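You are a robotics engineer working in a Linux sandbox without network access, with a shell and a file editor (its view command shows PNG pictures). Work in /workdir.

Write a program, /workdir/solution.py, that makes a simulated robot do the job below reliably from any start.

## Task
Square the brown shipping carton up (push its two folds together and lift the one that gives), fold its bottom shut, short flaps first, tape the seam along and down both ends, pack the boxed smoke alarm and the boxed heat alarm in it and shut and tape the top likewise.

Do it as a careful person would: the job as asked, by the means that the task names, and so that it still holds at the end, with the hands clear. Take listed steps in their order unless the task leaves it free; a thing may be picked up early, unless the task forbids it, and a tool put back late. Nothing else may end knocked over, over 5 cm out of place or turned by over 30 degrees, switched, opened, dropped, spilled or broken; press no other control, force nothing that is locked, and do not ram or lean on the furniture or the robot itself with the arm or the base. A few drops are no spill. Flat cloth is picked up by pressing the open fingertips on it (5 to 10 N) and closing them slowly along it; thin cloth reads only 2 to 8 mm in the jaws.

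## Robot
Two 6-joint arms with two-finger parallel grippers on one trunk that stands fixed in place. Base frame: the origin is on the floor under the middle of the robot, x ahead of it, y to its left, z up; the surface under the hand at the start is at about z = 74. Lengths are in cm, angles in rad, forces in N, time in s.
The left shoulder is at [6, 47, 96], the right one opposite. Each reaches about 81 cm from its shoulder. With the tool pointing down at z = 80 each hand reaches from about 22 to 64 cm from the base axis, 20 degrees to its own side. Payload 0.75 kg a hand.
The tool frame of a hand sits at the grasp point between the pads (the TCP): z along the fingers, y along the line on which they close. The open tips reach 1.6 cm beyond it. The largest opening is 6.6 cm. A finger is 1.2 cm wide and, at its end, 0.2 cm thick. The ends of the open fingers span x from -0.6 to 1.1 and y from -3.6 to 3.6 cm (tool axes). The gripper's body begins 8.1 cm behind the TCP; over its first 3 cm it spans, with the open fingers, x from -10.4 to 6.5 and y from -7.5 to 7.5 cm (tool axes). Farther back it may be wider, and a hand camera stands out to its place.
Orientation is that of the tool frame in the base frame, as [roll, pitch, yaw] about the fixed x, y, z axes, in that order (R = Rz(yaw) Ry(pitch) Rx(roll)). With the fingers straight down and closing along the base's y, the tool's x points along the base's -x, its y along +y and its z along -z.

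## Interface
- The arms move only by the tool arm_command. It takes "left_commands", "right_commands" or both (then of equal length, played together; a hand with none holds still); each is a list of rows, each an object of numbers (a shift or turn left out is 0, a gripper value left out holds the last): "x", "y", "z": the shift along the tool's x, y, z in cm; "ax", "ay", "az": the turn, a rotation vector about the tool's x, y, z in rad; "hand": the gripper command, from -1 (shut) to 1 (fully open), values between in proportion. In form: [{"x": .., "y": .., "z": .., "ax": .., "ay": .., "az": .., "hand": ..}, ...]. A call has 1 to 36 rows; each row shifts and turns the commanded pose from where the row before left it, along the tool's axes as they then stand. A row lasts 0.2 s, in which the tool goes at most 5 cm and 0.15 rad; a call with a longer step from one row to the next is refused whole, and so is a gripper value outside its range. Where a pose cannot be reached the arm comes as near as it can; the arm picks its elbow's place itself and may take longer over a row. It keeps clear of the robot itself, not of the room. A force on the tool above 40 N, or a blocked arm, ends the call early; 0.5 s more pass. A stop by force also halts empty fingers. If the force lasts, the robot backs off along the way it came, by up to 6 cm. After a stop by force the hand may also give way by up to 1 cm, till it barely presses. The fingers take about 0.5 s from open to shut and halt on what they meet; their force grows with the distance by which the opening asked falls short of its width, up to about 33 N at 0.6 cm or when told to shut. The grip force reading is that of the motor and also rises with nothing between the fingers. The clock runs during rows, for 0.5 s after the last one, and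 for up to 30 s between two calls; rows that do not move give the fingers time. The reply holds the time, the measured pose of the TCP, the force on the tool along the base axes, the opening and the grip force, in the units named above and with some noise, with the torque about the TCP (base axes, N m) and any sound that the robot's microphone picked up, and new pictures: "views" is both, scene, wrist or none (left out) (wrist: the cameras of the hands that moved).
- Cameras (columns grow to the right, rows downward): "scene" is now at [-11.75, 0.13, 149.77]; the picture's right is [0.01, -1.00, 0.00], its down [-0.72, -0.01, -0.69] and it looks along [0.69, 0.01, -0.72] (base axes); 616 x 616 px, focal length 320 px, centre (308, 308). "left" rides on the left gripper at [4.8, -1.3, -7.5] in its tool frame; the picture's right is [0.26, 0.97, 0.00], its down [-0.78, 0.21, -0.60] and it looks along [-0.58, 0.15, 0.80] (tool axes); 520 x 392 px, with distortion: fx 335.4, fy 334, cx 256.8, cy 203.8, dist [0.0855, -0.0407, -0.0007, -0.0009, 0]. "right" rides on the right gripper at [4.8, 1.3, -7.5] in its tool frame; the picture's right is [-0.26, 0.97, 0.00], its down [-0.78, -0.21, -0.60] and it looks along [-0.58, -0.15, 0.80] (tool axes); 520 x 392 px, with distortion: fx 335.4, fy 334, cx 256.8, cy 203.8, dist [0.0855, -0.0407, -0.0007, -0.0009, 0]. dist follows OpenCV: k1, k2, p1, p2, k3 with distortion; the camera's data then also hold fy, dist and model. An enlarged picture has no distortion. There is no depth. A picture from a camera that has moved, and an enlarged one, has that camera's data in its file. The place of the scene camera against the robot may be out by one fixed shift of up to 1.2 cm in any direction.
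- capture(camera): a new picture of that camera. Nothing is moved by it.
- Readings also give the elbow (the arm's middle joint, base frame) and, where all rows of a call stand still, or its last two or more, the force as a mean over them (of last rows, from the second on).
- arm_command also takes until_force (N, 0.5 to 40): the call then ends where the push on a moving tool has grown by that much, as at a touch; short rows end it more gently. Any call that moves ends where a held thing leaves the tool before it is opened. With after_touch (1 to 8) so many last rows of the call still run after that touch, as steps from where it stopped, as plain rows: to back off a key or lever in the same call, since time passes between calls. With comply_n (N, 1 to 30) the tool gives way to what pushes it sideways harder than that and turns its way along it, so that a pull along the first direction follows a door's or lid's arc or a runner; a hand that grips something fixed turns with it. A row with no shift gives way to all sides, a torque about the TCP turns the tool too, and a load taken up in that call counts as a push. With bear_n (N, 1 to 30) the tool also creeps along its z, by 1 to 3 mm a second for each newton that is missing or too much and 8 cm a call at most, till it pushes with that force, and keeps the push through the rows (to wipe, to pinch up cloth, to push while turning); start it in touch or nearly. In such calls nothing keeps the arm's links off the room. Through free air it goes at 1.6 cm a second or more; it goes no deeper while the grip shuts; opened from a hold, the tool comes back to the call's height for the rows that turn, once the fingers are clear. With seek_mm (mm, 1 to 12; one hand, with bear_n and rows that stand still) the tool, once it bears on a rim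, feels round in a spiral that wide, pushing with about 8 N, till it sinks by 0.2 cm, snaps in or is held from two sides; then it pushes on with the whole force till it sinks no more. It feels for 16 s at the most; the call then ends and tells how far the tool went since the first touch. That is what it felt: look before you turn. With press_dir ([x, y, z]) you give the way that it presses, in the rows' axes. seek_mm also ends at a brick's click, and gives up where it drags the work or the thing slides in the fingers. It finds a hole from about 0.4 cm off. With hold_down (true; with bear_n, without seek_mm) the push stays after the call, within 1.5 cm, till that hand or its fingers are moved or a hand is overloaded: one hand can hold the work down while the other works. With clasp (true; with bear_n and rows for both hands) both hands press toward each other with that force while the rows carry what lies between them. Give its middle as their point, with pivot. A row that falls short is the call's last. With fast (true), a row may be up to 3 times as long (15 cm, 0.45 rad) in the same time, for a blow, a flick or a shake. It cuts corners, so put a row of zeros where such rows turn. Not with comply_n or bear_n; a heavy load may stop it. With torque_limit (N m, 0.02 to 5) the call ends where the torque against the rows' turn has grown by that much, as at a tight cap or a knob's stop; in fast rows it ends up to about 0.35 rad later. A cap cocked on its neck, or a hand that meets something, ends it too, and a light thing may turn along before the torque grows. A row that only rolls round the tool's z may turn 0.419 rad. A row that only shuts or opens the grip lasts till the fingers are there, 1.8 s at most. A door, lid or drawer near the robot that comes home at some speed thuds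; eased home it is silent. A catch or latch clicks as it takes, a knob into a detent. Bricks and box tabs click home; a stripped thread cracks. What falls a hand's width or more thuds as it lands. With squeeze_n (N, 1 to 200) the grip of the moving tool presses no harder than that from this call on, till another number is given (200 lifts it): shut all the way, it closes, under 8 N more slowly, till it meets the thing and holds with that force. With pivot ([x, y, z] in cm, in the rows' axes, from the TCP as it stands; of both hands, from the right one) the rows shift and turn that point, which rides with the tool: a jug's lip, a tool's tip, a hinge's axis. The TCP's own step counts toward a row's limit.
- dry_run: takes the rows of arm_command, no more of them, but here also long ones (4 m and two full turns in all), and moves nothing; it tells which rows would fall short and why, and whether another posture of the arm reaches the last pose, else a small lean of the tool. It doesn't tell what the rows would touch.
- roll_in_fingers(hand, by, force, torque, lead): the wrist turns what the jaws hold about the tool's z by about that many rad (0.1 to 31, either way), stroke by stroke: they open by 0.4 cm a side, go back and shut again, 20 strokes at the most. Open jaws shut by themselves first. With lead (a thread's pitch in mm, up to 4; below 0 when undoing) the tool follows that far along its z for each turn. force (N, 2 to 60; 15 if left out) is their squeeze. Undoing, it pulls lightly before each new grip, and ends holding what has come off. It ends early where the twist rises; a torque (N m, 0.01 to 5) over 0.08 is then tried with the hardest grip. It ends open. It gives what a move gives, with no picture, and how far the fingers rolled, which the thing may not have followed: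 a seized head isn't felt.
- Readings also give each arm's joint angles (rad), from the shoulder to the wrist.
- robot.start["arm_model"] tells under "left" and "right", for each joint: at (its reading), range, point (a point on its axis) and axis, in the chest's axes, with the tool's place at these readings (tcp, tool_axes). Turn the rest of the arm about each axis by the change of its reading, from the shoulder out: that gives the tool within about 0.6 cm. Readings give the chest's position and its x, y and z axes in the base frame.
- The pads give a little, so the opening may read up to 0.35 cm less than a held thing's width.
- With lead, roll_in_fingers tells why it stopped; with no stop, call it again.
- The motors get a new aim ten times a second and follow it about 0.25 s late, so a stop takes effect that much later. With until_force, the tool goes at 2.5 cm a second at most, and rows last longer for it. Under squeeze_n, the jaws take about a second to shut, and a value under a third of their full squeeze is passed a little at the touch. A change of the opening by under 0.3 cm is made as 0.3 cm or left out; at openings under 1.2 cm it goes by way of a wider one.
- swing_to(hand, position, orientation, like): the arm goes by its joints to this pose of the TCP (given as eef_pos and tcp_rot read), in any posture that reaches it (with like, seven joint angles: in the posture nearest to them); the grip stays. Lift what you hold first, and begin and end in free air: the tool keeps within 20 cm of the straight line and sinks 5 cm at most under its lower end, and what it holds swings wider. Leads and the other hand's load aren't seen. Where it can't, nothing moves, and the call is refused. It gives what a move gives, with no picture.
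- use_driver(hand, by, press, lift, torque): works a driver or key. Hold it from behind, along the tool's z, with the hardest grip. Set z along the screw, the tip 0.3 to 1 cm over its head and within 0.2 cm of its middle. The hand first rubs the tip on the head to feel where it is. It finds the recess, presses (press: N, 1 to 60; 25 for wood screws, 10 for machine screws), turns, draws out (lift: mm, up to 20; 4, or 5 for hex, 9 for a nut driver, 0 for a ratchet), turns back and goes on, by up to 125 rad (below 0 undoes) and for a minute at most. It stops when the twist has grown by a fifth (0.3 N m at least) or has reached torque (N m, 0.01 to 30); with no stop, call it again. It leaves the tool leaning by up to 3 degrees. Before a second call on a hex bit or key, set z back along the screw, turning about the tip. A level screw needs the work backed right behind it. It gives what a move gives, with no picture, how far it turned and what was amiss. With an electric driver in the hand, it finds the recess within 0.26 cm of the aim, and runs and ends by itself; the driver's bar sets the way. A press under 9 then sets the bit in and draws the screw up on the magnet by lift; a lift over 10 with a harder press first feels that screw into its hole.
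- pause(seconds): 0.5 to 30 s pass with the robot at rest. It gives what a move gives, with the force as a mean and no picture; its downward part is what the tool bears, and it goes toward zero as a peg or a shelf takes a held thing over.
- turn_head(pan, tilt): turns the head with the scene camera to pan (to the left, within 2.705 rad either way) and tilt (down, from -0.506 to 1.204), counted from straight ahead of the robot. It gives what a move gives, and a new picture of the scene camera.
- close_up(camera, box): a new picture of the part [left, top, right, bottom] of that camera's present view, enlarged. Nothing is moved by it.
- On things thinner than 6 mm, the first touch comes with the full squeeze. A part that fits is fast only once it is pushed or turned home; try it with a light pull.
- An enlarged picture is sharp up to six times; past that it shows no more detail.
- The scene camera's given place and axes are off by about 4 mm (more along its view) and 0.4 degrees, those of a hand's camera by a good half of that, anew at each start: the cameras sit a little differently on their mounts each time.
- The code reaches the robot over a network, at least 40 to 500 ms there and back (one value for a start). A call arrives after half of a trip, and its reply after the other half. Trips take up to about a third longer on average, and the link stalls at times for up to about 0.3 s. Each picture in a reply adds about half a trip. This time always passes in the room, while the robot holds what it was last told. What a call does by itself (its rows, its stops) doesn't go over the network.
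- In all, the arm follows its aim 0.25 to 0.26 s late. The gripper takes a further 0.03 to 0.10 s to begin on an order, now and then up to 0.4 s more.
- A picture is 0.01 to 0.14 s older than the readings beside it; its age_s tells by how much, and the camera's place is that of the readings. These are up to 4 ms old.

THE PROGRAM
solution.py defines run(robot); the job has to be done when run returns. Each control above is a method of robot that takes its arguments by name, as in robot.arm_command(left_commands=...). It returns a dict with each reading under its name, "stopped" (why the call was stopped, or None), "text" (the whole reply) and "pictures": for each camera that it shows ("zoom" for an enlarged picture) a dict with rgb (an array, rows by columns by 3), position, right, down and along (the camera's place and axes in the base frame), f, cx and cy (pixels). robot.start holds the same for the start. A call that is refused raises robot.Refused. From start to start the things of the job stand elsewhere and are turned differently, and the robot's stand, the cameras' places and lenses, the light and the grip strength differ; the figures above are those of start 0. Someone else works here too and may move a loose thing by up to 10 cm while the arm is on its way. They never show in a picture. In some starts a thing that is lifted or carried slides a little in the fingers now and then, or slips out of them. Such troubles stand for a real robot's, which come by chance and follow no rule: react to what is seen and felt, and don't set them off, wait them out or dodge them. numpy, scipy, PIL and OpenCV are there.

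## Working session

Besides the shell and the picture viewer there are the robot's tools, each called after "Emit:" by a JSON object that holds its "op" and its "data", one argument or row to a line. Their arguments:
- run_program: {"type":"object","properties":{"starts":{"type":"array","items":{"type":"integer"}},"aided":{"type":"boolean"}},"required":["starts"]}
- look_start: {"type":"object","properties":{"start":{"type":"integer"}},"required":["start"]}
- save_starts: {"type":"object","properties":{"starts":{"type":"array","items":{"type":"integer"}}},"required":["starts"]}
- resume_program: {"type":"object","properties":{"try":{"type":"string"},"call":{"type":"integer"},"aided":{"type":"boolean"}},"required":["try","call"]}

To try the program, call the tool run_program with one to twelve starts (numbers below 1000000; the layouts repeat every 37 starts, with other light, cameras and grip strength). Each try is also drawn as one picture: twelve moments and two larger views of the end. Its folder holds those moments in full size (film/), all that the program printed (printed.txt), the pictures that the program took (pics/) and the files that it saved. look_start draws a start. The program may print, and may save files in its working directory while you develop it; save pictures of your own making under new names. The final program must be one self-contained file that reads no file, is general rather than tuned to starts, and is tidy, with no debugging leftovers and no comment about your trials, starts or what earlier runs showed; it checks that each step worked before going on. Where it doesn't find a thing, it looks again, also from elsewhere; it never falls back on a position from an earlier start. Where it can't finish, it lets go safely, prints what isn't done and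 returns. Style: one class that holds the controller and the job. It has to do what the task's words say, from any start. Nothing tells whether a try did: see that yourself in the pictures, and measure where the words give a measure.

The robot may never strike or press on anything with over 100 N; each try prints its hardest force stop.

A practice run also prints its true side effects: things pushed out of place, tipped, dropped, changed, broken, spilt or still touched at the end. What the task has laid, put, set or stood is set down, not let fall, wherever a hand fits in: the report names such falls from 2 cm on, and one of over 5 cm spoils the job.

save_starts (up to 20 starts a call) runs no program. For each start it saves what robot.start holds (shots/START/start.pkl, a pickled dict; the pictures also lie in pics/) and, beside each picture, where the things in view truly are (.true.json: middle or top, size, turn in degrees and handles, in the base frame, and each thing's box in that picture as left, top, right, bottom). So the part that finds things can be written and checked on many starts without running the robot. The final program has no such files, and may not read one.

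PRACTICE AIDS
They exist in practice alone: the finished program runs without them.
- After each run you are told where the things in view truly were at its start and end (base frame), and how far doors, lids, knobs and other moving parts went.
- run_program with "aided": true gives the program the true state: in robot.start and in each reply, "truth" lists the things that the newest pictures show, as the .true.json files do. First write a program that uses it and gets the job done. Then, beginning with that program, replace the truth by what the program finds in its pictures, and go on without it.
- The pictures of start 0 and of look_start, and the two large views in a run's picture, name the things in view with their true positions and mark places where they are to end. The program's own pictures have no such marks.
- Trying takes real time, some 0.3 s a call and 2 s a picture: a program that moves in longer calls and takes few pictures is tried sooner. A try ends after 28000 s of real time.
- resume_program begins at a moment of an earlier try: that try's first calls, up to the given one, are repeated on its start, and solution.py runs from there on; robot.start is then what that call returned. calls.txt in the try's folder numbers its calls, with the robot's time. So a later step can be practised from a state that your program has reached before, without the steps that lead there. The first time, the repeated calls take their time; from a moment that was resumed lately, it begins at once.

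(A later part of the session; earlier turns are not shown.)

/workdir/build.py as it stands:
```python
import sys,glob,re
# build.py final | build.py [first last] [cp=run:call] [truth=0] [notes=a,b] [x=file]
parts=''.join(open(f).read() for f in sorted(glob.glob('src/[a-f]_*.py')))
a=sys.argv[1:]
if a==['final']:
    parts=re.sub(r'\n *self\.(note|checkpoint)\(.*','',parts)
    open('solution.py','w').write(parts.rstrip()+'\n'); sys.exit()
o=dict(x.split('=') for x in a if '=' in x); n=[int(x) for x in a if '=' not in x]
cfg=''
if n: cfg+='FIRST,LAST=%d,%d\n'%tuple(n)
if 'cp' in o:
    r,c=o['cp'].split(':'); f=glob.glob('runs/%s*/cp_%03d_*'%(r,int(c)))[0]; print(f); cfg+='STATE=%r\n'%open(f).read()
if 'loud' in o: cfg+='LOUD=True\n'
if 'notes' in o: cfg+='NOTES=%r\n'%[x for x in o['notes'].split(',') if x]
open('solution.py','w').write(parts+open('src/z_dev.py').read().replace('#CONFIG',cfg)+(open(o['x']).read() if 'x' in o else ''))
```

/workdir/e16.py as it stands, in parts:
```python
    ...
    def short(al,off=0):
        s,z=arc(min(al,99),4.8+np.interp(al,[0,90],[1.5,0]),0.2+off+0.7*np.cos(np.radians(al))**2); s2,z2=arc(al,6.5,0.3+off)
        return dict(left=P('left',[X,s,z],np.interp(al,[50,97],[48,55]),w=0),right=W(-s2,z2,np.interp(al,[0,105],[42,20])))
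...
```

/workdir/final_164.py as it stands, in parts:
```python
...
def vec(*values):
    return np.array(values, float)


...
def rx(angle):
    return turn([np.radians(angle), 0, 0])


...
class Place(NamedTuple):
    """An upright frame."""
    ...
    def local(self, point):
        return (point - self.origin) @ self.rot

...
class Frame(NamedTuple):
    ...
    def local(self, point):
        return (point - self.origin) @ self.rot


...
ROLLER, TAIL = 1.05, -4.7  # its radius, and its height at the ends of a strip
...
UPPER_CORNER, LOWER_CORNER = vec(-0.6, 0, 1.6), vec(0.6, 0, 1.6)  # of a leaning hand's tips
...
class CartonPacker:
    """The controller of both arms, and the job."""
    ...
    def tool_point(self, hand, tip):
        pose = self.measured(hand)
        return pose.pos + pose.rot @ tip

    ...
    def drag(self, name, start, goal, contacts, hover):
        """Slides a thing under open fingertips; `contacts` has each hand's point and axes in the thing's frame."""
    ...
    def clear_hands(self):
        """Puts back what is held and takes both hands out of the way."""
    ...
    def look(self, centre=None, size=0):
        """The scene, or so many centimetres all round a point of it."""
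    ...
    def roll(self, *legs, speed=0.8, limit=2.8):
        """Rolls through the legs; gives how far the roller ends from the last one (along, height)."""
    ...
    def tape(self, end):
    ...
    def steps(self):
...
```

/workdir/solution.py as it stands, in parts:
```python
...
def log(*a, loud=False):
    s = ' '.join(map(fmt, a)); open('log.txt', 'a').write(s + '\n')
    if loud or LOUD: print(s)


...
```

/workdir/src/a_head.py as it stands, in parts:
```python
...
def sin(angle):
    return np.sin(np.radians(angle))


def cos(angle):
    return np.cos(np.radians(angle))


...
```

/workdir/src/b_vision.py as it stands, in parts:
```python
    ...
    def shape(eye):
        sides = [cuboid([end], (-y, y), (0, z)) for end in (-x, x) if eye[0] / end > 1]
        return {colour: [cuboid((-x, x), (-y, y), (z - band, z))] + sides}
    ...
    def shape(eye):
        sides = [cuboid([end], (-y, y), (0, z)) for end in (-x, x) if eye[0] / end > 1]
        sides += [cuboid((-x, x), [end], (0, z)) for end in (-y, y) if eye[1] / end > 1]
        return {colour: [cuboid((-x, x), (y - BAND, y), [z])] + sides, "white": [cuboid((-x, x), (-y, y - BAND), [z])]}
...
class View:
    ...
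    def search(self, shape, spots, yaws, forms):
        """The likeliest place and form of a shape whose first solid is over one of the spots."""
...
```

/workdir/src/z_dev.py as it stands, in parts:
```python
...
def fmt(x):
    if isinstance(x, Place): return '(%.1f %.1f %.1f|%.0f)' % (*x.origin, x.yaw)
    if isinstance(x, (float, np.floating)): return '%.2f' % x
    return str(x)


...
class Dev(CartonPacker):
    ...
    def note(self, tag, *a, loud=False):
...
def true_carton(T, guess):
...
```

View /workdir/m.png

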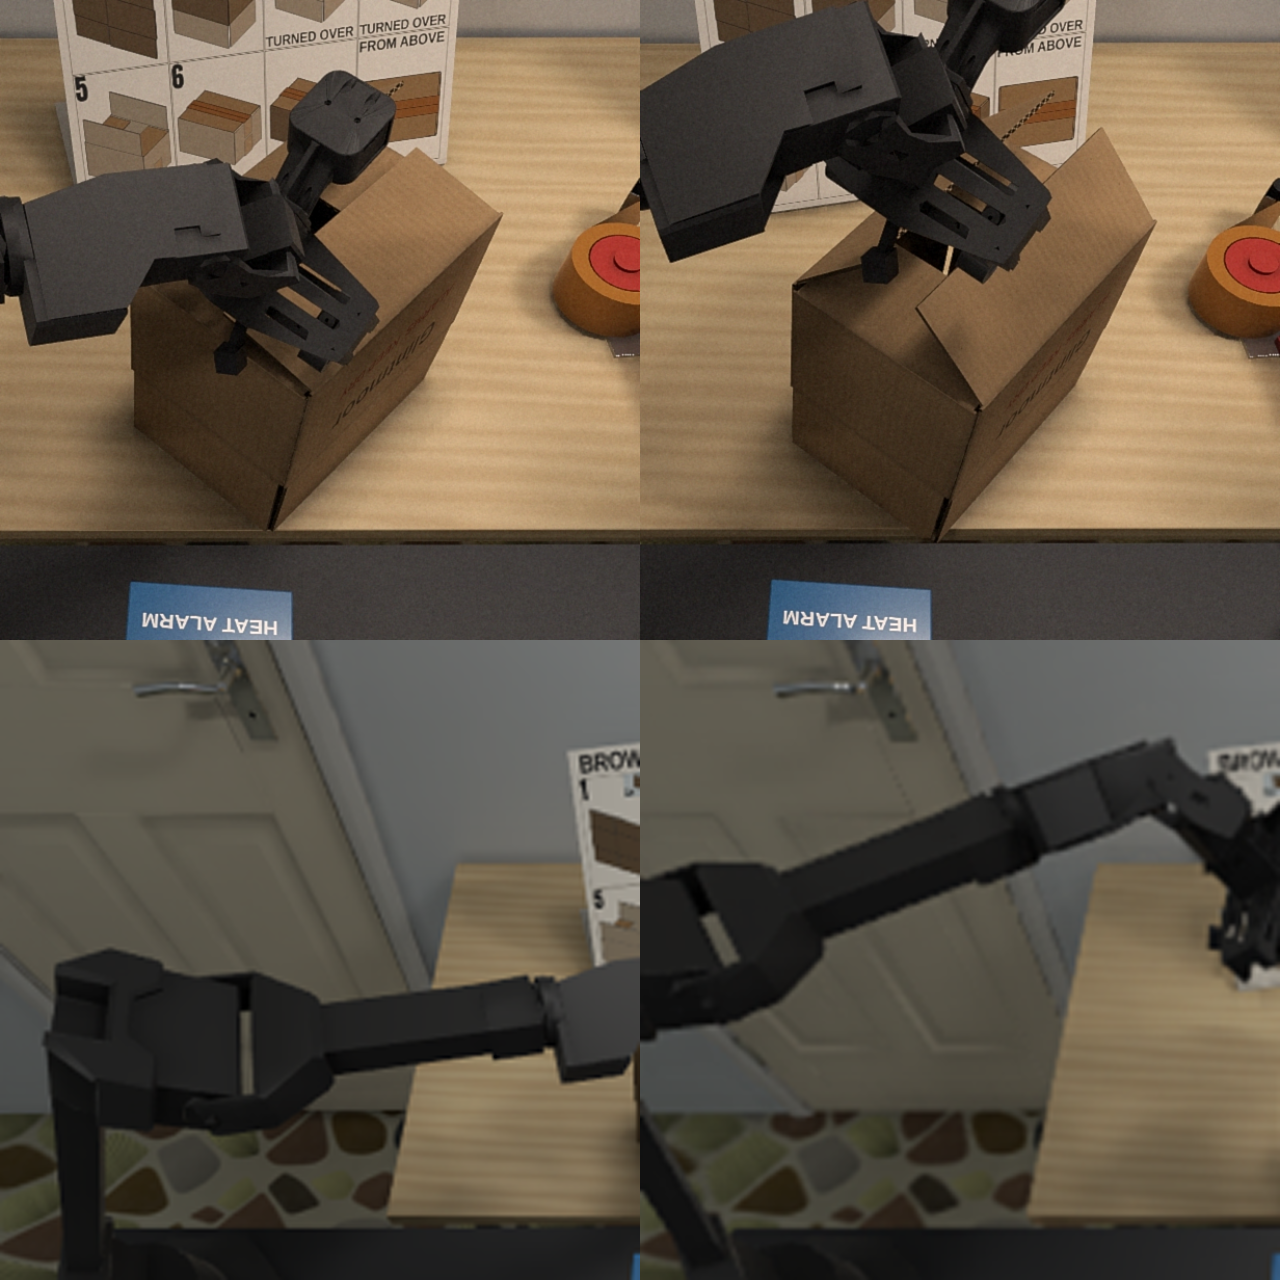

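```bash
cd /workdir && python3 - <<'E'
import cv2, numpy as np, glob
R='runs/164_start170/'
f=sorted(glob.glob(R+'film/*'))
ims=[]
for i in (5,8):
    a=cv2.imread(f[i]); h,w=a.shape[:2]; print(a.shape); ims.append(cv2.resize(a[int(h*.05):int(h*.55),int(w/2-h*.2):int(w/2+h*.3)],(640,640),interpolation=cv2.INTER_CUBIC))
cv2.imwrite('m.png',np.hstack(ims))
E
cat > hs.py <<'E'
# statistics of hold_shut and of how the carton moves while taped
import sys,glob,re,numpy as np
P=r'\| \((\S+) (\S+) \S+\|(\S+)\) wall \S+ B (\S+ \S+ \S+ \S+) T (\S+ \S+ \S+ \S+)'
E=r'ERR (\S+) (\S+) (\S+)'
rows=[]
for run in sys.argv[1:]:
  for f in sorted(glob.glob('runs/%s_*/log.txt'%run)):
    L=open(f).read().split('\n'); end=None
    for i,l in enumerate(L):
        if 'taping the' in l: end=l.split()[-1]
        if 'held shut' in l:
            pre=[x for x in L[:i] if 'seen carton' in x][-1]; post=[x for x in L[i:] if 'seen carton' in x][:2]
            if len(post)<2: continue
            m=[re.search(P,x) for x in [pre]+post]; e=[re.search(E,x) for x in [pre]+post]
            if not all(m) or not all(e): continue
            p=[np.array(list(map(float,x.groups()[:3]))) for x in m]
            a=np.radians(p[0][2]); R=np.array([[np.cos(a),np.sin(a)],[-np.sin(a),np.cos(a)]])
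            er=[np.r_[R@np.array(list(map(float,x.groups()[:2]))),float(x[3])] for x in e]
            fl=lambda x:x[4 if end=='bottom' else 5].split()[2:]
            sh=re.search(r'\) (\S+) (\S+)  ERR',post[0])
            hs=re.search(r'\[(.*)\]',l)[1].split()
            print('%-13s %-6s flaps %s err x%+.1f a%+.1f | tip x%+.1f z%+.1f | moved x%+.1f y%+.1f a%+.0f flaps %s sh %s b %s err x%+.1f a%+.1f | taping moved x%+.1f y%+.1f a%+.0f'%(f.split('/')[1],end,'/'.join(fl(m[0])),er[0][0],er[0][2],float(hs[0]),float(hs[2]),*(R@(p[1]-p[0])[:2]),p[1][2]-p[0][2],'/'.join(fl(m[1])),sh[1],sh[2][:2],er[1][0],er[1][2],*(R@(p[2]-p[1])[:2]),p[2][2]-p[1][2]))
E
python3 hs.py 165 163 159 154
```

```text
(400, 640, 3)
(400, 640, 3)
165_start170  bottom flaps 50/45 err x+0.2 a+2.3 | tip x-0.7 z+0.5 | moved x+1.6 y+0.1 a-1 flaps 86/87 sh 0.51 b 63 err x+0.5 a-0.2 | taping moved x+0.2 y+0.1 a+2
165_start170  top    flaps 45/52 err x+0.2 a+0.6 | tip x+0.3 z+0.5 | moved x+0.1 y+0.1 a+0 flaps 85/90 sh 0.57 b 92 err x+0.3 a-0.2 | taping moved x-0.1 y-0.1 a+0
163_start148  bottom flaps 50/48 err x+0.1 a+2.0 | tip x-0.4 z+0.6 | moved x-0.1 y+0.0 a+0 flaps 90/89 sh 0.59 b 42 err x+0.3 a+1.7 | taping moved x-0.1 y+0.2 a+0
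163_start148  top    flaps 49/50 err x+0.2 a+1.0 | tip x-0.6 z+0.6 | moved x+0.0 y+0.0 a+0 flaps 90/90 sh 0.53 b 89 err x+0.2 a+0.0 | taping moved x+0.0 y+0.0 a+0
163_start149  bottom flaps 51/48 err x+0.6 a+1.3 | tip x-0.2 z+0.9 | moved x-0.1 y-0.1 a+0 flaps 90/90 sh 0.66 b 32 err x+0.6 a+1.1 | taping moved x-0.1 y+0.0 a+0
163_start149  top    flaps 48/52 err x+0.6 a+0.9 | tip x-0.1 z+0.9 | moved x+0.0 y+0.0 a+0 flaps 90/90 sh 0.65 b 88 err x+0.6 a+0.8 | taping moved x-0.1 y-0.1 a+0
163_start150  bottom flaps 50/47 err x+0.7 a+1.9 | tip x-0.3 z+0.6 | moved x+0.1 y-0.1 a+0 flaps 90/90 sh 0.67 b 62 err x+0.8 a+1.9 | taping moved x+0.4 y-0.2 a+2
163_start150  top    flaps 49/50 err x+0.8 a+1.1 | tip x-0.0 z+0.8 | moved x+0.0 y+0.0 a+0 flaps 89/89 sh 0.62 b 90 err x+0.9 a+0.6 | taping moved x+0.0 y+0.0 a+0
163_start151  bottom flaps 50/47 err x+0.6 a+0.9 | tip x-0.2 z+0.9 | moved x+0.1 y-0.1 a+0 flaps 90/90 sh 0.71 b 95 err x+0.7 a+0.5 | taping moved x+0.3 y-0.1 a+1
163_start151  top    flaps 48/52 err x+0.6 a+0.6 | tip x-0.0 z+1.0 | moved x+0.1 y+0.1 a+0 flaps 90/89 sh 0.65 b 88 err x+0.7 a+0.4 | taping moved x-0.1 y+0.1 a+0
163_start152  bottom flaps 52/48 err x-0.2 a+1.6 | tip x-0.0 z+0.7 | moved x-0.1 y+0.1 a+0 flaps 90/90 sh 0.66 b 89 err x-0.1 a+1.0 | taping moved x+0.8 y-0.6 a+4
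163_start152  top    flaps 47/52 err x-0.2 a+0.6 | tip x+0.1 z+0.8 | moved x+0.1 y+0.1 a+0 flaps 90/89 sh 0.61 b 90 err x-0.1 a-0.2 | taping moved x+0.8 y-0.7 a+4
163_start153  bottom flaps 52/47 err x+0.4 a+2.0 | tip x-0.2 z+0.7 | moved x-0.1 y-0.1 a+0 flaps 89/90 sh 0.64 b 44 err x+0.4 a+1.8 | taping moved x+0.3 y-0.2 a+1
163_start154  bottom flaps 50/48 err x+0.4 a+1.3 | tip x-0.0 z+0.5 | moved x-0.1 y-0.1 a+0 flaps 88/88 sh 0.66 b 92 err x+0.5 a+1.3 | taping moved x+1.1 y-0.7 a+5
163_start154  top    flaps 48/50 err x+0.4 a+1.2 | tip x+0.1 z+0.5 | moved x+0.0 y+0.0 a+0 flaps 88/88 sh 0.50 b 26 err x+0.6 a+0.6 | taping moved x+0.3 y-0.2 a+2
163_start155  bottom flaps 50/48 err x+0.3 a+1.5 | tip x-0.1 z+0.8 | moved x-0.1 y-0.1 a+0 flaps 90/90 sh 0.63 b 41 err x+0.3 a+1.4 | taping moved x+0.0 y+0.1 a+0
163_start155  top    flaps 49/50 err x+0.1 a+0.9 | tip x+0.0 z+0.8 | moved x+0.0 y+0.0 a+0 flaps 90/90 sh 0.63 b 91 err x+0.2 a+0.4 | taping moved x+0.0 y+0.0 a+0
163_start156  bottom flaps 50/48 err x+0.0 a+1.3 | tip x+0.1 z+0.7 | moved x+0.1 y-0.1 a+0 flaps 90/89 sh 0.65 b 61 err x+0.1 a+0.9 | taping moved x+0.5 y-0.2 a+3
163_start156  top    flaps 48/50 err x+0.0 a+0.4 | tip x-0.2 z+0.7 | moved x+0.0 y+0.0 a+0 flaps 89/90 sh 0.55 b 98 err x+0.1 a-0.6 | taping moved x+0.1 y+0.1 a+0
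163_start156  top    flaps 90/90 err x-0.0 a+0.5 | tip x-0.1 z+0.6 | moved x-0.0 y-0.1 a+0 flaps 90/90 sh 0.59 b 90 err x+0.1 a-0.3 | taping moved x+0.0 y+0.0 a+0
163_start157  bottom flaps 52/47 err x+0.8 a+2.9 | tip x-0.3 z+0.6 | moved x-0.1 y+0.0 a+0 flaps 87/90 sh 0.60 b 63 err x+0.9 a+2.0 | taping moved x+0.4 y-0.3 a+2
163_start157  top    flaps 47/52 err x+0.8 a+1.9 | tip x-0.1 z+0.7 | moved x+0.1 y-0.0 a+0 flaps 90/88 sh 0.59 b 91 err x+0.6 a+2.1 | taping moved x+0.4 y-0.3 a+3
163_start158  bottom flaps 52/47 err x-0.4 a+0.6 | tip x-0.2 z+0.7 | moved x+0.1 y+0.1 a+0 flaps 88/90 sh 0.64 b 30 err x-0.3 a+0.5 | taping moved x+0.1 y-0.2 a+0
163_start159  bottom flaps 50/47 err x-0.2 a+0.9 | tip x-0.1 z+0.7 | moved x+0.0 y+0.0 a+0 flaps 87/86 sh 0.64 b 52 err x-0.2 a+0.8 | taping moved x+0.4 y-0.2 a+3
163_start159  top    flaps 47/51 err x-0.3 a+0.4 | tip x-0.3 z+0.9 | moved x+0.0 y+0.0 a+0 flaps 85/85 sh 0.58 b 90 err x-0.3 a+0.7 | taping moved x+0.2 y+0.1 a+1
159_start134  bottom flaps 50/48 err x+0.4 a+0.8 | tip x-0.4 z+0.6 | moved x-0.1 y-0.1 a+0 flaps 90/90 sh 0.66 b 58 err x+0.5 a+0.4 | taping moved x+0.1 y+0.1 a+0
159_start137  bottom flaps 51/46 err x-0.1 a+1.7 | tip x-0.2 z+0.7 | moved x-0.1 y+0.0 a+0 flaps 90/90 sh 0.68 b 10 err x-0.1 a+1.3 | taping moved x+0.1 y-0.0 a+0
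159_start137  top    flaps 48/51 err x-0.2 a+1.0 | tip x-0.2 z+0.7 | moved x+0.0 y+0.0 a+0 flaps 90/90 sh 0.60 b 88 err x-0.1 a+0.1 | taping moved x-0.1 y-0.1 a+0
159_start138  bottom flaps 51/48 err x-0.0 a+1.1 | tip x-0.1 z+0.7 | moved x+0.1 y-0.0 a+0 flaps 89/88 sh 0.64 b 95 err x+0.1 a+0.5 | taping moved x+0.1 y+0.1 a+2
159_start138  top    flaps 48/51 err x+0.0 a-0.2 | tip x-0.0 z+0.6 | moved x+0.0 y+0.0 a+0 flaps 89/90 sh 0.58 b 89 err x+0.2 a-0.8 | taping moved x+0.0 y+0.0 a+0
159_start140  bottom flaps 52/48 err x+0.5 a+1.7 | tip x-0.2 z+0.5 | moved x+0.0 y+0.0 a+0 flaps 90/90 sh 0.66 b 10 err x+0.6 a+1.0 | taping moved x-0.1 y-0.1 a+0
159_start140  top    flaps 47/52 err x+0.5 a+0.7 | tip x-0.1 z+0.5 | moved x-0.1 y-0.1 a+0 flaps 90/90 sh 0.59 b 95 err x+0.6 a+0.4 | taping moved x+0.1 y+0.1 a+1
159_start141  bottom flaps 50/48 err x+0.1 a+1.4 | tip x-0.4 z+0.8 | moved x-0.2 y-0.1 a+0 flaps 90/88 sh 0.65 b 80 err x+0.2 a+1.0 | taping moved x+0.2 y+0.1 a+1
159_start142  bottom flaps 52/47 err x-0.9 a+1.3 | tip x-0.3 z+0.3 | moved x+0.0 y+0.1 a+0 flaps 90/90 sh 0.63 b 53 err x-0.9 a+0.7 | taping moved x-0.0 y-0.1 a+0
159_start142  top    flaps 47/52 err x-1.0 a+0.2 | tip x-0.4 z+0.4 | moved x+0.0 y+0.0 a+0 flaps 90/90 sh 0.57 b 10 err x-1.0 a+0.3 | taping moved x+0.1 y+0.1 a+0
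159_start143  bottom flaps 50/48 err x-0.3 a+0.7 | tip x+0.1 z+0.7 | moved x-0.1 y+0.0 a+0 flaps 87/89 sh 0.68 b 62 err x-0.2 a+0.3 | taping moved x+0.2 y-0.2 a+2
159_start143  top    flaps 48/51 err x-0.3 a+0.3 | tip x+0.1 z+0.6 | moved x-0.1 y+0.1 a+1 flaps 90/88 sh 0.61 b 10 err x-0.2 a-0.5 | taping moved x+0.2 y-0.2 a+1
159_start144  bottom flaps 50/48 err x+0.3 a+1.5 | tip x-0.1 z+0.6 | moved x+0.0 y+0.0 a+0 flaps 86/86 sh 0.60 b 38 err x+0.3 a+1.4 | taping moved x+1.2 y-0.8 a+6
159_start144  top    flaps 48/51 err x+0.3 a+1.1 | tip x+0.1 z+0.7 | moved x+0.0 y+0.0 a+0 flaps 84/84 sh 0.55 b 92 err x+0.4 a+0.4 | taping moved x+0.7 y-0.5 a+4
159_start145  bottom flaps 52/48 err x-0.1 a+1.1 | tip x-0.1 z+0.7 | moved x+0.0 y+0.0 a+0 flaps 87/90 sh 0.63 b 45 err x-0.1 a+0.9 | taping moved x+0.7 y-0.5 a+4
159_start145  top    flaps 48/52 err x-0.1 a+0.2 | tip x-0.0 z+0.8 | moved x+0.0 y+0.0 a+0 flaps 87/84 sh 0.63 b 88 err x+0.0 a-0.6 | taping moved x+0.1 y-0.1 a+0
159_start146  bottom flaps 50/48 err x+0.4 a+1.1 | tip x-0.3 z+0.8 | moved x+0.0 y+0.0 a+0 flaps 90/90 sh 0.66 b 97 err x+0.5 a+0.3 | taping moved x-0.1 y+0.0 a+0
159_start146  top    flaps 48/52 err x+0.4 a+0.3 | tip x-0.4 z+0.8 | moved x-0.1 y+0.1 a+0 flaps 90/90 sh 0.58 b 88 err x+0.5 a-0.0 | taping moved x+0.1 y-0.1 a+0
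159_start147  bottom flaps 50/47 err x+0.5 a+1.2 | tip x-0.1 z+1.1 | moved x+0.1 y-0.1 a+0 flaps 88/90 sh 0.71 b 99 err x+0.5 a+0.6 | taping moved x+0.1 y-0.0 a+0
159_start147  top    flaps 48/52 err x+0.5 a+1.1 | tip x-0.2 z+1.1 | moved x-0.1 y+0.1 a+0 flaps 90/88 sh 0.64 b 89 err x+0.5 a+1.1 | taping moved x+0.0 y+0.0 a+0
154_start115  bottom flaps 51/46 err x-0.1 a+1.0 | tip x-0.2 z+0.7 | moved x+0.0 y+0.0 a+0 flaps 90/90 sh 0.67 b 10 err x-0.1 a+0.6 | taping moved x+0.3 y-0.1 a+2
154_start115  top    flaps 48/51 err x-0.1 a+0.3 | tip x-0.1 z+0.7 | moved x+0.0 y+0.0 a+0 flaps 90/90 sh 0.61 b 90 err x-0.1 a-0.2 | taping moved x+0.0 y+0.3 a-1
154_start115  top    flaps 52/52 err x-0.2 a+0.7 | tip x-0.1 z+0.7 | moved x-0.1 y+0.1 a+0 flaps 90/90 sh 0.61 b 91 err x-0.1 a+0.5 | taping moved x+0.1 y-0.1 a+0
154_start116  bottom flaps 51/47 err x+0.4 a+1.6 | tip x-0.3 z+0.8 | moved x+0.0 y+0.0 a+0 flaps 90/90 sh 0.64 b 47 err x+0.3 a+2.0 | taping moved x+0.3 y-0.0 a+1
154_start117  bottom flaps 49/48 err x+0.4 a+1.0 | tip x+0.1 z+0.4 | moved x-0.1 y-0.1 a+0 flaps 89/88 sh 0.66 b 82 err x+0.5 a+0.8 | taping moved x+1.2 y-0.3 a+6
154_start117  top    flaps 49/50 err x+0.6 a+0.6 | tip x+0.0 z+0.6 | moved x+0.0 y+0.0 a+0 flaps 86/87 sh 0.58 b 92 err x+0.6 a-0.1 | taping moved x+0.2 y+0.1 a+2
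154_start118  bottom flaps 51/48 err x+0.3 a+1.5 | tip x-0.2 z+0.8 | moved x+0.0 y+0.0 a+0 flaps 90/90 sh 0.62 b 44 err x+0.3 a+1.2 | taping moved x-0.1 y+0.1 a+1
154_start118  top    flaps 49/50 err x+0.3 a+0.5 | tip x-0.1 z+0.8 | moved x+0.1 y-0.1 a+0 flaps 90/90 sh 0.62 b 89 err x+0.3 a+0.0 | taping moved x+0.0 y+0.0 a+0
154_start119  bottom flaps 52/48 err x-0.0 a+1.1 | tip x-0.3 z+0.7 | moved x-0.2 y-0.1 a+0 flaps 90/90 sh 0.66 b 62 err x+0.0 a+1.4 | taping moved x+0.1 y-0.0 a+0
154_start119  top    flaps 48/52 err x-0.1 a+0.0 | tip x-0.1 z+0.7 | moved x-0.1 y+0.0 a+0 flaps 90/90 sh 0.59 b 90 err x-0.0 a-0.1 | taping moved x+0.1 y-0.2 a+0
154_start120  bottom flaps 52/47 err x+0.8 a+2.7 | tip x-0.1 z+0.7 | moved x+0.1 y+0.1 a+0 flaps 86/90 sh 0.66 b 91 err x+0.7 a+2.0 | taping moved x+0.1 y-0.1 a+1
154_start120  top    flaps 48/52 err x+0.8 a+1.1 | tip x+0.1 z+0.8 | moved x+0.2 y+0.2 a+0 flaps 90/89 sh 0.60 b 89 err x+0.8 a+1.2 | taping moved x-0.1 y-0.1 a+0
154_start121  bottom flaps 50/48 err x-0.3 a+0.5 | tip x-0.3 z+0.6 | moved x-0.2 y-0.1 a+0 flaps 90/90 sh 0.63 b 30 err x-0.2 a+0.6 | taping moved x-0.0 y-0.1 a+0
154_start121  top    flaps 48/52 err x-0.3 a-0.1 | tip x-0.1 z+0.6 | moved x+0.0 y+0.0 a+0 flaps 90/90 sh 0.61 b 88 err x-0.2 a-0.6 | taping moved x-0.0 y-0.1 a+1
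154_start122  bottom flaps 50/48 err x-0.2 a+0.8 | tip x-0.1 z+0.6 | moved x+0.0 y+0.0 a+0 flaps 90/89 sh 0.63 b 54 err x-0.2 a+0.7 | taping moved x+0.8 y-0.5 a+5
154_start122  top    flaps 49/50 err x-0.2 a+0.4 | tip x-0.3 z+0.5 | moved x+0.0 y+0.0 a+0 flaps 89/90 sh 0.54 b 94 err x-0.2 a-0.6 | taping moved x+0.1 y-0.1 a+0
154_start123  bottom flaps 53/47 err x+0.2 a+1.4 | tip x-0.3 z+0.9 | moved x-0.1 y+0.1 a+0 flaps 87/90 sh 0.69 b 92 err x+0.3 a+0.7 | taping moved x+0.1 y-0.1 a+0
154_start123  top    flaps 48/52 err x+0.2 a+1.0 | tip x-0.3 z+0.9 | moved x-0.0 y-0.1 a+0 flaps 90/87 sh 0.64 b 92 err x+0.3 a+0.2 | taping moved x+0.0 y+0.1 a+0
154_start124  bottom flaps 50/47 err x-0.0 a+1.7 | tip x-0.2 z+0.9 | moved x+0.0 y+0.0 a+0 flaps 90/90 sh 0.69 b 79 err x+0.1 a+0.7 | taping moved x+0.1 y-0.1 a+0
154_start124  top    flaps 47/50 err x-0.0 a+0.1 | tip x+0.1 z+0.9 | moved x-0.1 y-0.1 a+0 flaps 90/90 sh 0.64 b 88 err x+0.1 a+0.1 | taping moved x+0.2 y-0.1 a+0
154_start97   bottom flaps 51/48 err x+0.4 a+1.4 | tip x-0.6 z+0.7 | moved x+0.1 y+0.1 a+0 flaps 89/90 sh 0.65 b 61 err x+0.4 a+1.2 | taping moved x+0.8 y-0.6 a+5
154_start97   top    flaps 48/52 err x+0.4 a+0.8 | tip x-0.7 z+0.9 | moved x+0.0 y+0.0 a+0 flaps 89/87 sh 0.56 b 94 err x+0.5 a-0.2 | taping moved x+0.0 y+0.0 a+0
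154_start98   bottom flaps 50/48 err x+0.1 a+0.4 | tip x-0.1 z+0.6 | moved x-0.1 y+0.0 a+0 flaps 90/88 sh 0.68 b 90 err x+0.1 a-0.1 | taping moved x-0.1 y-0.1 a+0
154_start98   top    flaps 48/51 err x+0.1 a+0.4 | tip x-0.2 z+0.6 | moved x+0.0 y+0.0 a+0 flaps 89/90 sh 0.62 b 88 err x+0.1 a+0.0 | taping moved x+0.0 y+0.0 a+0
```

View /workdir/m.png

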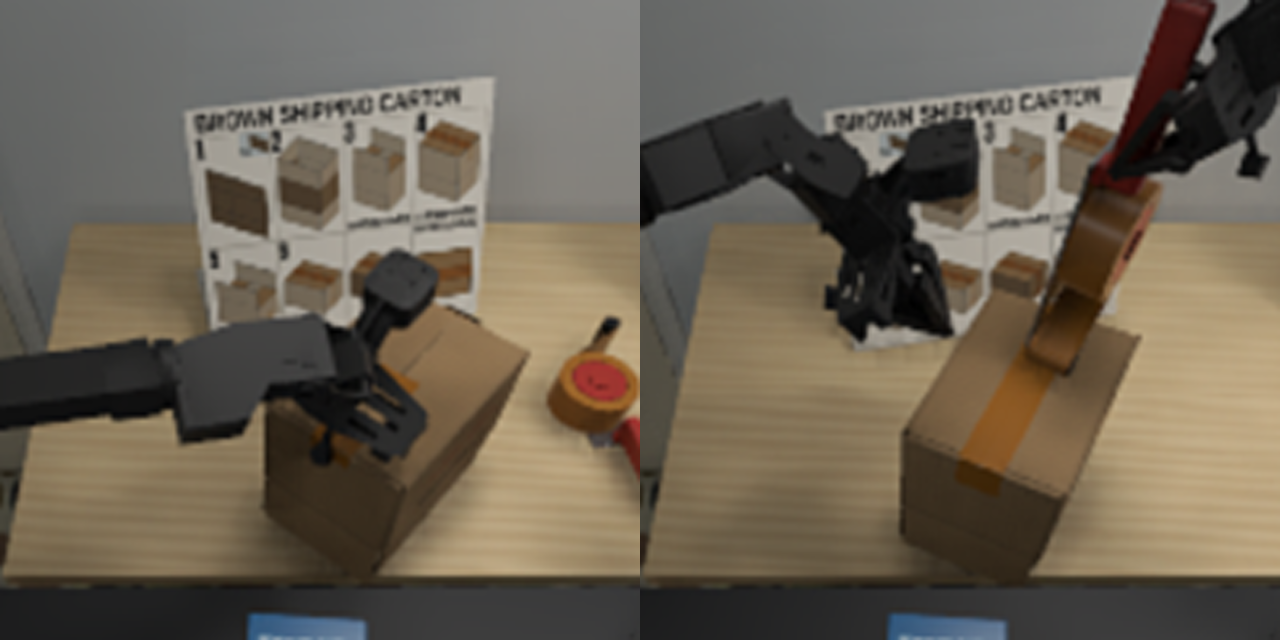

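```bash
cd /workdir
cat > x18.py <<'E'
def true_roller(job):
    job.look(job.carton.origin, 32)
    t = job.robot.T.get('red tape gun')
    if not t or 'handles' not in t: return 'no gun'
    K = true_carton(job.robot.T, job.carton); K = Place(vec(*K.origin[:2], job.carton.origin[2]), K.yaw)
    c, h = K.local(np.array(t['centre'])), K.local(np.array(t['handles'][0]))
    d = (h - c)[1:]; tilt = np.degrees(np.arctan2(d[0], d[1])) - np.degrees(np.arctan2(1.69, 9.38))
    r = c + rx(-tilt) @ vec(0, 5.15, -14.3)
    return 'TRUE %.2f %.2f tilt %.0f X %.2f c %.2f K %s L %s' % (r[1], r[2], tilt, c[0] + (c[0] - h[0]) * 1.52, c[0], fmt(K), K.local(job.tool_point('left', LOWER_CORNER)))


def logged_roll(job, *legs, **kw):
    try: return CartonPacker.roll(job, *legs, **kw)
    finally:
        l = legs[-1]
        if l[2] in (65, 35, 50) or l[1] in (TAIL, -1.5) or l[3:] in (((1, -8),), ((-5, 0),)): log('   ', true_roller(job))
Dev.roll = logged_roll


def custom(job):
    for name, step in job.steps()[:5]: step()
    for i in range(4):
        log('== pass', i)
        job.taped.clear()
        try: job.tape('bottom')
        except Trouble as t:
            job.note('retry', t, loud=True); job.clear_hands()
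        job.tail = TAIL - 0.7
E
python3 build.py notes=x x=x18.py
```

```text
(no output)
```

Emit:
{"op": "run_program", "data": {
  "starts": [170],
  "aided": true
}}

```text
start 170: the program ran to its end; ended at 881 s after 531 calls; force stops 0; side effects: sh smoke is still touched; sh heat is still touched; picture: runs/169_start170/film.png
truly, at the start (base frame, cm): boxed smoke alarm middle [32.7, 12.4, 79.2], turned 73.0 degrees; brown shipping carton inside top [41.6, -10.0, 82.8], turned -90.0 degrees; boxed heat alarm middle [47.5, 12.1, 79.2], turned 43.0 degrees; brown shipping carton left bottom flap middle [37.0, -6.5, 74.9], turned to 0.0 degrees (shut 90.0, open 0.0); brown shipping carton front bottom flap middle [36.6, -10.0, 74.2], turned to 0.0 degrees (shut 90.0, open 0.0); brown shipping carton back bottom flap middle [36.7, -27.0, 75.2], turned to 0.0 degrees (shut 90.0, open 0.0); brown shipping carton left wall middle [47.2, -6.4, 74.9], turned to 2.0 degrees (shut 90.0, open 0.0); brown shipping carton back wall middle [47.4, -26.9, 75.2], turned to 178.0 degrees (shut 90.0, open 0.0); brown shipping carton left top flap middle [57.5, -6.4, 74.9], turned to 0.0 degrees (shut 90.0, open 0.0); brown shipping carton front top flap middle [57.9, -9.9, 74.2], turned to 0.0 degrees (shut 90.0, open 0.0); brown shipping carton back top flap middle [58.0, -26.9, 75.2], turned to 0.0 degrees (shut 90.0, open 0.0)
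truly, at the end (base frame, cm): brown shipping carton middle [33.0, -21.0, 88.9], turned -35.0 degrees; boxed smoke alarm middle [-6.5, -3.8, 88.5], turned -95.0 degrees; brown shipping carton inside top [37.9, -13.9, 94.6], turned -35.0 degrees; boxed heat alarm middle [6.0, -3.4, 88.5], turned 85.0 degrees; brown shipping carton front bottom flap middle [35.5, -17.5, 95.2], turned to 89.9 degrees (shut 90.0, open 0.0); brown shipping carton right bottom flap middle [44.4, -18.3, 94.8], turned to 89.7 degrees (shut 90.0, open 0.0); brown shipping carton left bottom flap middle [31.5, -9.4, 94.8], turned to 89.7 degrees (shut 90.0, open 0.0); brown shipping carton right wall middle [48.0, -20.8, 88.9], turned to 90.0 degrees (shut 90.0, open 0.0); brown shipping carton back bottom flap middle [40.4, -10.3, 95.3], turned to 88.7 degrees (shut 90.0, open 0.0); brown shipping carton front top flap middle [33.0, -21.0, 78.3], turned to 0.6 degrees (shut 90.0, open 0.0); brown shipping carton left wall middle [27.9, -6.9, 88.9], turned to 90.0 degrees (shut 90.0, open 0.0); red tape gun middle [48.0, -48.7, 76.9], turned 7.0 degrees; brown shipping carton back wall middle [42.9, -6.7, 88.9], turned to 90.0 degrees (shut 90.0, open 0.0); brown shipping carton right top flap middle [47.9, -20.8, 78.7], turned to -0.0 degrees (shut 90.0, open 0.0)
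truly, parts that move: brown shipping carton left bottom flap turns from 90 (shut) to 0 (open) degrees: 0 at the start, 0 to 98.2 on the way, 89.7 at the end; brown shipping carton front bottom flap turns from 90 (shut) to 0 (open) degrees: 0 at the start, -6.2 to 90.3 on the way, 89.9 at the end; brown shipping carton back bottom flap turns from 90 (shut) to 0 (open) degrees: 0 at the start, -2.8 to 90 on the way, 88.7 at the end; brown shipping carton left wall turns from 90 (shut) to 0 (open) degrees: 2 at the start, 2 to 132.3 on the way, 90 at the end; brown shipping carton back wall turns from 90 (shut) to 0 (open) degrees: 178 at the start, 47.7 to 178 on the way, 90 at the end; brown shipping carton left top flap turns from 90 (shut) to 0 (open) degrees: 0 at the start, 0 to 0 on the way, 0 at the end; brown shipping carton front top flap turns from 90 (shut) to 0 (open) degrees: 0 at the start, -1.3 to 7.5 on the way, 0.6 at the end; brown shipping carton back top flap turns from 90 (shut) to 0 (open) degrees: 0 at the start, -1.8 to 12.8 on the way, 1 at the end
243 lane 0  
253 lane 0.90  
260 lane -0.90  
263 retry the tape did not stick to the first end wall  | (38.2 -11.9 88.9|48) wall 92 B 89 89 68 44 T 0 - 2 1 gun x -1.8 tilt 91
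321 lane 0  
329 lane 0.90  
338 lane -0.90  
341 retry the tape did not stick to the first end wall  | (37.5 -10.9 88.9|55) wall 92 B 90 90 90 39 T 0 -0 7 1 gun x -4.8 tilt 95
424 retry the tape broke  | (39.6 -12.7 88.9|53) wall 92 B 90 90 53 90 T 0 - 1 8 gun x 0.9 tilt 87
```

```bash
cd /workdir && d=$(ls -d runs/*_start170 | tail -1); echo $d; awk '/== pass 0/,0' $d/log.txt | grep -E "pass|TRUE|retry|taped|held|roll" | grep -v "^[0-9]* roll.*\]  *$" | cut -c1-130
```

```text
runs/169_start170
== pass 0
219 held shut [-0.88  8.01  0.74]  
235 gun held [-5.52 -1.69  2.84] [ 0.   -9.58 -0.  ] 0.54  
    TRUE -13.63 -4.01 tilt 2 X 0.84 c 0.45 K (38.2 -12.3 94.8|46) L [-3.76  7.44  0.69]
    TRUE -13.52 -0.78 tilt 3 X 0.07 c -0.25 K (38.2 -12.2 94.8|47) L [-3.76  7.37  0.69]
    TRUE -16.83 -0.96 tilt -2 X -0.19 c -0.44 K (38.1 -12.1 94.8|47) L [-3.78  7.26  0.69]
    TRUE -13.47 -4.17 tilt 1 X 1.27 c 0.84 K (38.1 -12.1 94.8|47) L [-3.78  7.26  0.69]
    TRUE -13.67 -0.92 tilt 3 X 0.61 c 0.24 K (38.1 -11.9 94.8|48) L [-3.79  7.2   0.69]
    TRUE -16.65 -0.72 tilt -2 X 0.25 c -0.09 K (38.2 -11.9 94.8|48) L [-3.79  7.22  0.69]
    TRUE -13.56 -4.04 tilt 1 X -1.09 c -1.38 K (38.2 -11.9 94.8|48) L [-3.78  7.23  0.69]
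    TRUE -13.41 -1.15 tilt 2 X -1.15 c -1.53 K (38.1 -11.9 94.8|48) L [-3.77  7.2   0.69]
    TRUE -16.73 -0.96 tilt -2 X -1.78 c -2.00 K (38.2 -11.9 94.8|48) L [-3.78  7.23  0.69]
263 retry the tape did not stick to the first end wall  | (38.2 -11.9 88.9|48) wall 92 B 89 89 68 44 T 0 - 2 1 gun x -1.8 tilt 91
== pass 1
294 held shut [-0.43  7.85  0.42]  
311 gun held [-5.4  -1.69  2.9 ] [ 0.   -4.66  0.  ] 0.46  
318 roll [-13.4  -4.7  -5. ] [0.46 1.14 0.37] rip 
    TRUE -13.57 -3.90 tilt 3 X -0.58 c -0.55 K (38.0 -12.4 94.8|47) L [-2.94  7.39  0.25]
    TRUE -13.68 -0.93 tilt 5 X -1.29 c -1.16 K (37.9 -12.1 94.8|49) L [-3.04  7.27  0.23]
    TRUE -15.72 -0.91 tilt -3 X -1.99 c -1.87 K (37.9 -12.1 94.8|49) L [-3.02  7.28  0.24]
    TRUE -13.59 -4.17 tilt 3 X 0.06 c 0.05 K (37.9 -12.1 94.8|49) L [-3.03  7.29  0.23]
    TRUE -13.74 -0.77 tilt 4 X -3.15 c -2.68 K (37.6 -11.1 94.8|54) L [-3.09  6.89  0.18]
    TRUE -16.58 -0.98 tilt -2 X -3.47 c -3.67 K (37.6 -11.1 94.8|54) L [-3.06  6.87  0.19]
    TRUE -13.87 -4.61 tilt 2 X -2.97 c -4.00 K (37.5 -11.1 94.8|54) L [-3.09  6.81  0.19]
    TRUE -13.83 -1.66 tilt 4 X -3.86 c -4.64 K (37.5 -10.9 94.8|55) L [-3.15  6.8   0.18]
    TRUE -16.63 -1.59 tilt -2 X -4.83 c -5.75 K (37.5 -10.9 94.8|55) L [-3.12  6.78  0.18]
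341 retry the tape did not stick to the first end wall  | (37.5 -10.9 88.9|55) wall 92 B 90 90 90 39 T 0 -0 7 1 gun x -4.8 tilt 95
== pass 2
375 held shut [-0.97  8.11  0.86]  
393 gun held [-5.64 -1.69  2.91] [ 0.   -4.26 -0.  ] 0.47  
399 roll [-13.4  -4.7  -5. ] [0.64 0.68 0.17] rip 
    TRUE -13.58 -3.91 tilt 2 X 0.93 c 0.74 K (38.5 -12.8 94.8|49) L [-3.14  8.22  0.78]
401 roll [-12.7  -1.5  -5. ] [0.28 0.05 0.03] rip 
    TRUE -13.52 -0.88 tilt 3 X 0.69 c 0.51 K (38.5 -12.8 94.8|49) L [-3.18  8.22  0.79]
412 roll [-2.3  2.6 -5. ] [ 0.36 -0.03  0.07] snap 
    TRUE -2.09 3.65 tilt -5 X 1.05 c 0.51 K (38.5 -12.7 94.8|49) L [-3.23  8.17  0.71]
    TRUE 11.75 2.08 tilt 35 X 0.32 c -0.35 K (38.1 -12.8 94.8|48) L [6.03 4.4  0.24]
    TRUE 13.69 0.56 tilt 49 X 0.11 c -0.29 K (38.2 -12.8 94.8|49) L [6.05 4.41 0.13]
422 roll [12.2 -2.6 65. ] [ 0.59 -0.13  0.52] rip 
    TRUE 13.56 -2.08 tilt 62 X 0.87 c 0.90 K (39.6 -12.7 94.8|53) L [6.   4.78 0.11]
424 retry the tape broke  | (39.6 -12.7 88.9|53) wall 92 B 90 90 53 90 T 0 - 1 8 gun x 0.9 tilt 87
== pass 3
458 held shut [-0.1   7.68  0.3 ]  
474 gun held [-5.39 -1.69  3.15] [ 0.   -3.52 -0.  ] 0.45  
480 roll [-13.4  -4.7  -5. ] [0.45 0.29 0.37] rip 
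    TRUE -13.53 -3.79 tilt 3 X 0.74 c 0.44 K (36.8 -14.3 94.8|51) L [-0.29  7.77  0.24]
482 roll [-13.1  -1.5  -5. ] [-0.01  0.13 -0.15] rip 
    TRUE -13.62 -1.12 tilt 3 X 0.13 c -0.03 K (36.8 -14.3 94.8|52) L [-0.29  7.72  0.23]
484 roll [-13.   0.  -5.] [0.38 0.64 0.39] rip 
487 roll [-9.8  1.6 -5. ] [-0.07 -0.   -0.42] rip 
488 roll [-2.6  1.2 -5. ] [ 0.09 -0.19 -0.  ] rip, rip 
    TRUE -2.66 1.83 tilt -3 X -0.15 c -0.05 K (36.9 -14.2 94.8|52) L [-0.29  7.71  0.21]
494 roll [ 9.4  1.2 35. ] [0.38 0.22 0.29] rip, rip, rip, rip, rip 
    TRUE 10.17 1.83 tilt 39 X -0.57 c -0.82 K (36.9 -14.1 94.8|52) L [5.83 4.84 0.24]
    TRUE 13.29 0.43 tilt 51 X -1.18 c -1.14 K (36.9 -14.1 94.8|52) L [5.85 4.84 0.24]
499 roll [12.4 -1.6 65. ] [ 0.3  -0.39  0.45] rip 
    TRUE 13.51 -1.10 tilt 63 X -0.79 c -0.48 K (37.5 -14.0 94.8|54) L [5.86 4.83 0.23]
501 roll [12.  -5.2 65. ] [ 0.46 -0.28  0.94] rip 
    TRUE 13.37 -4.16 tilt 64 X -0.47 c -0.15 K (38.0 -13.9 94.8|55) L [5.79 4.88 0.22]
    TRUE 13.33 -5.27 tilt 55 X -0.49 c -0.19 K (38.0 -13.9 94.8|55) L [5.79 4.88 0.22]
    TRUE 13.44 -5.24 tilt 46 X -0.43 c -0.24 K (38.0 -13.9 94.8|55) L [5.79 4.88 0.22]
    TRUE 13.44 -5.18 tilt 42 X -0.31 c -0.19 K (38.0 -13.9 94.8|55) L [5.79 4.88 0.22]
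509 roll [11.8 -6.1 40. ] [0.67 0.31 0.61] snap 
    TRUE 13.74 -5.07 tilt 38 X -0.49 c -0.40 K (38.0 -13.9 94.8|55) L [5.79 4.88 0.22]
529 taped 0.60  
```

```bash
cd /workdir && awk '/== pass 0/,0' runs/169_start170/log.txt | grep -E "pass|seen carton|held shut" | cut -c1-150; grep -n "def gun_shape" -A22 src/b_vision.py; sed -n 196,240p src/a_head.py
```

```text
== pass 0
206 seen carton (37.3 -5.5 94.8|-1) 0.92 84.05  ERR 0.29 0.33 -0.3 | (37.0 -5.8 88.9|-1) wall 88 B 89 89 53 45 T - -0 - -
215 seen carton (37.1 -14.2 94.8|51) 0.86 58.18  ERR -0.02 0.22 1.9 | (37.1 -14.4 88.9|49) wall 88 B 89 89 52 45 T - -0 1 -
219 held shut [-0.88  8.01  0.74]  
222 seen carton (38.6 -12.0 94.8|46) 0.50 57.41  ERR -0.09 0.68 0.2 | (38.6 -12.7 88.9|46) wall 88 B 89 89 67 45 T 0 - 1 1
== pass 1
281 seen carton (38.1 -11.2 94.8|51) 0.88 49.38  ERR 0.10 0.07 2.1 | (38.0 -11.3 88.9|49) wall 90 B 87 88 51 44 T - -0 1 -
290 seen carton (37.1 -14.1 94.8|51) 0.87 54.00  ERR -0.04 0.24 2.4 | (37.1 -14.3 88.9|49) wall 90 B 88 87 50 44 T - -0 1 -
294 held shut [-0.43  7.85  0.42]  
297 seen carton (38.1 -12.1 94.8|44) 0.50 63.46  ERR -0.28 0.90 -0.6 | (38.4 -13.0 88.9|45) wall 90 B 90 89 85 45 T 0 -0 2 1
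== pass 2
362 seen carton (38.1 -10.2 94.8|58) 0.85 44.73  ERR -0.03 0.12 1.6 | (38.2 -10.3 88.9|56) wall 90 B 87 88 51 39 T - - 1 -
371 seen carton (37.2 -14.2 94.8|52) 0.86 54.59  ERR 0.04 0.15 2.4 | (37.2 -14.3 88.9|49) wall 90 B 88 87 49 39 T - -0 1 -
375 held shut [-0.97  8.11  0.86]  
378 seen carton (38.5 -12.5 94.8|51) 0.51 56.98  ERR -0.08 0.30 1.3 | (38.5 -12.8 88.8|49) wall 90 B 89 89 73 77 T 0 - 1 13
== pass 3
445 seen carton (38.8 -14.2 94.8|55) 0.90 55.93  ERR -0.06 0.22 1.7 | (38.9 -14.4 88.9|53) wall 90 B 88 88 52 52 T - -0 2 -
454 seen carton (37.1 -14.2 94.8|52) 0.88 55.54  ERR 0.00 0.21 1.9 | (37.0 -14.4 88.9|50) wall 90 B 88 88 51 51 T - -0 1 -
458 held shut [-0.1   7.68  0.3 ]  
461 seen carton (36.2 -13.9 94.8|53) 0.61 91.40  ERR -0.86 0.44 2.8 | (37.1 -14.3 88.9|50) wall 90 B 90 90 90 86 T 0 -0 1 0
528 seen carton (37.9 -13.7 94.8|57) 0.89 52.55  ERR -0.04 0.15 2.1 | (38.0 -13.9 88.9|55) wall 90 B 90 - 90 89 T - - 1 -
51:def gun_shape(eye):
52-    handle = np.array([(x, -1.69 + 1.2 * cos(a), 2.9 + 1.8 * sin(a))
53-                       for x in (-15.35, -2.2) for a in range(0, 360, 30)])
54-    roll, roller = cylinder(3.8, 0.92, 5.35, (0.55, 5.35)), cylinder(*GUN_ROLLER[:2], 1.1, (0.55, 5.35))
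55-    if abs(unit(eye)[2]) < 0.3:  # edge on
56-        return {"handle": [handle], "tape": [np.vstack([roll, roller])]}
57-    return {"handle": [handle], "roll": [roll]}
58-
59-
60-def flipped_gun_shape(eye):
61-    """The gun upside down, with its side plate over the roll."""
62-    shape = {colour: [solid * vec(1, -1, -1) + 2 * GUN_MIDDLE for solid in solids]
63-             for colour, solids in gun_shape(UP).items()}
64-    return {**shape, "white": [np.array([(14, 5, 5.7), (6.2, -2.4, 5.7), (-3.5, -1.8, 5.7), (-3.5, 3.6, 5.7)])]}
65-
66-
67-def standing_gun_shape(rot, height):
68-    """The gun on the rim of its roll and the end of its handle; it is turned by `rot`, its middle that high."""
69-    solids = {**gun_shape(UP), "tape": [cylinder(*GUN_ROLLER[:2], 1.1, (0.55, 5.35))]}
70-    shape = {colour: [(solid - GUN_MIDDLE) @ rot.T + height * UP] for colour, (solid,) in solids.items()}
71-    return lambda eye: shape
72-
73-


@cache
def hand_outline(jaw):
    """Points on the outside of the gripper, in its tool frame."""
    points = []
    for share in np.linspace(0, 1, 5):
        half, thick, z = 0.6 + 2.3 * share, 0.2 + 2.5 * share, 1.6 - 6.2 * share
        points += [(x * half, y * (jaw / 2 + t), z) for x in (-1, 1) for y in (-1, 1) for t in (0, thick)]
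    for xs, ys, zs in (((-2, 2), (-7.5, -4, 0, 4, 7.5), (-7.3, -9.8)), ((2, 6.3), (-2.5, 2.5), (-6.8, -9)),
                       ((-11.5, -8, -4), (-2.7, 2.7), (-9.7, -13.8)), ((-4, 3), (-3.5, 3.5), (-16, -23))):
        points += [(x, y, z) for x in xs for y in ys for z in zs]
    return np.array(points, float)


def outline_at(aim, jaw=OPEN):
    return aim.pos + hand_outline(jaw) @ aim.rot.T


def leaning(hand, lean, roll=0, forward_lean=0):
    """Tool axes that lean toward the hand's own side; at roll 0 they close along x, camera below."""
    side = SIDE[hand]
    return ry(forward_lean) @ rx(-side * lean) @ rz(-side * (90 + roll)) @ DOWN


HOME = {hand: Aim(vec(30, side * 40, 112), leaning(hand, 20, -60)) for hand, side in SIDE.items()}
```

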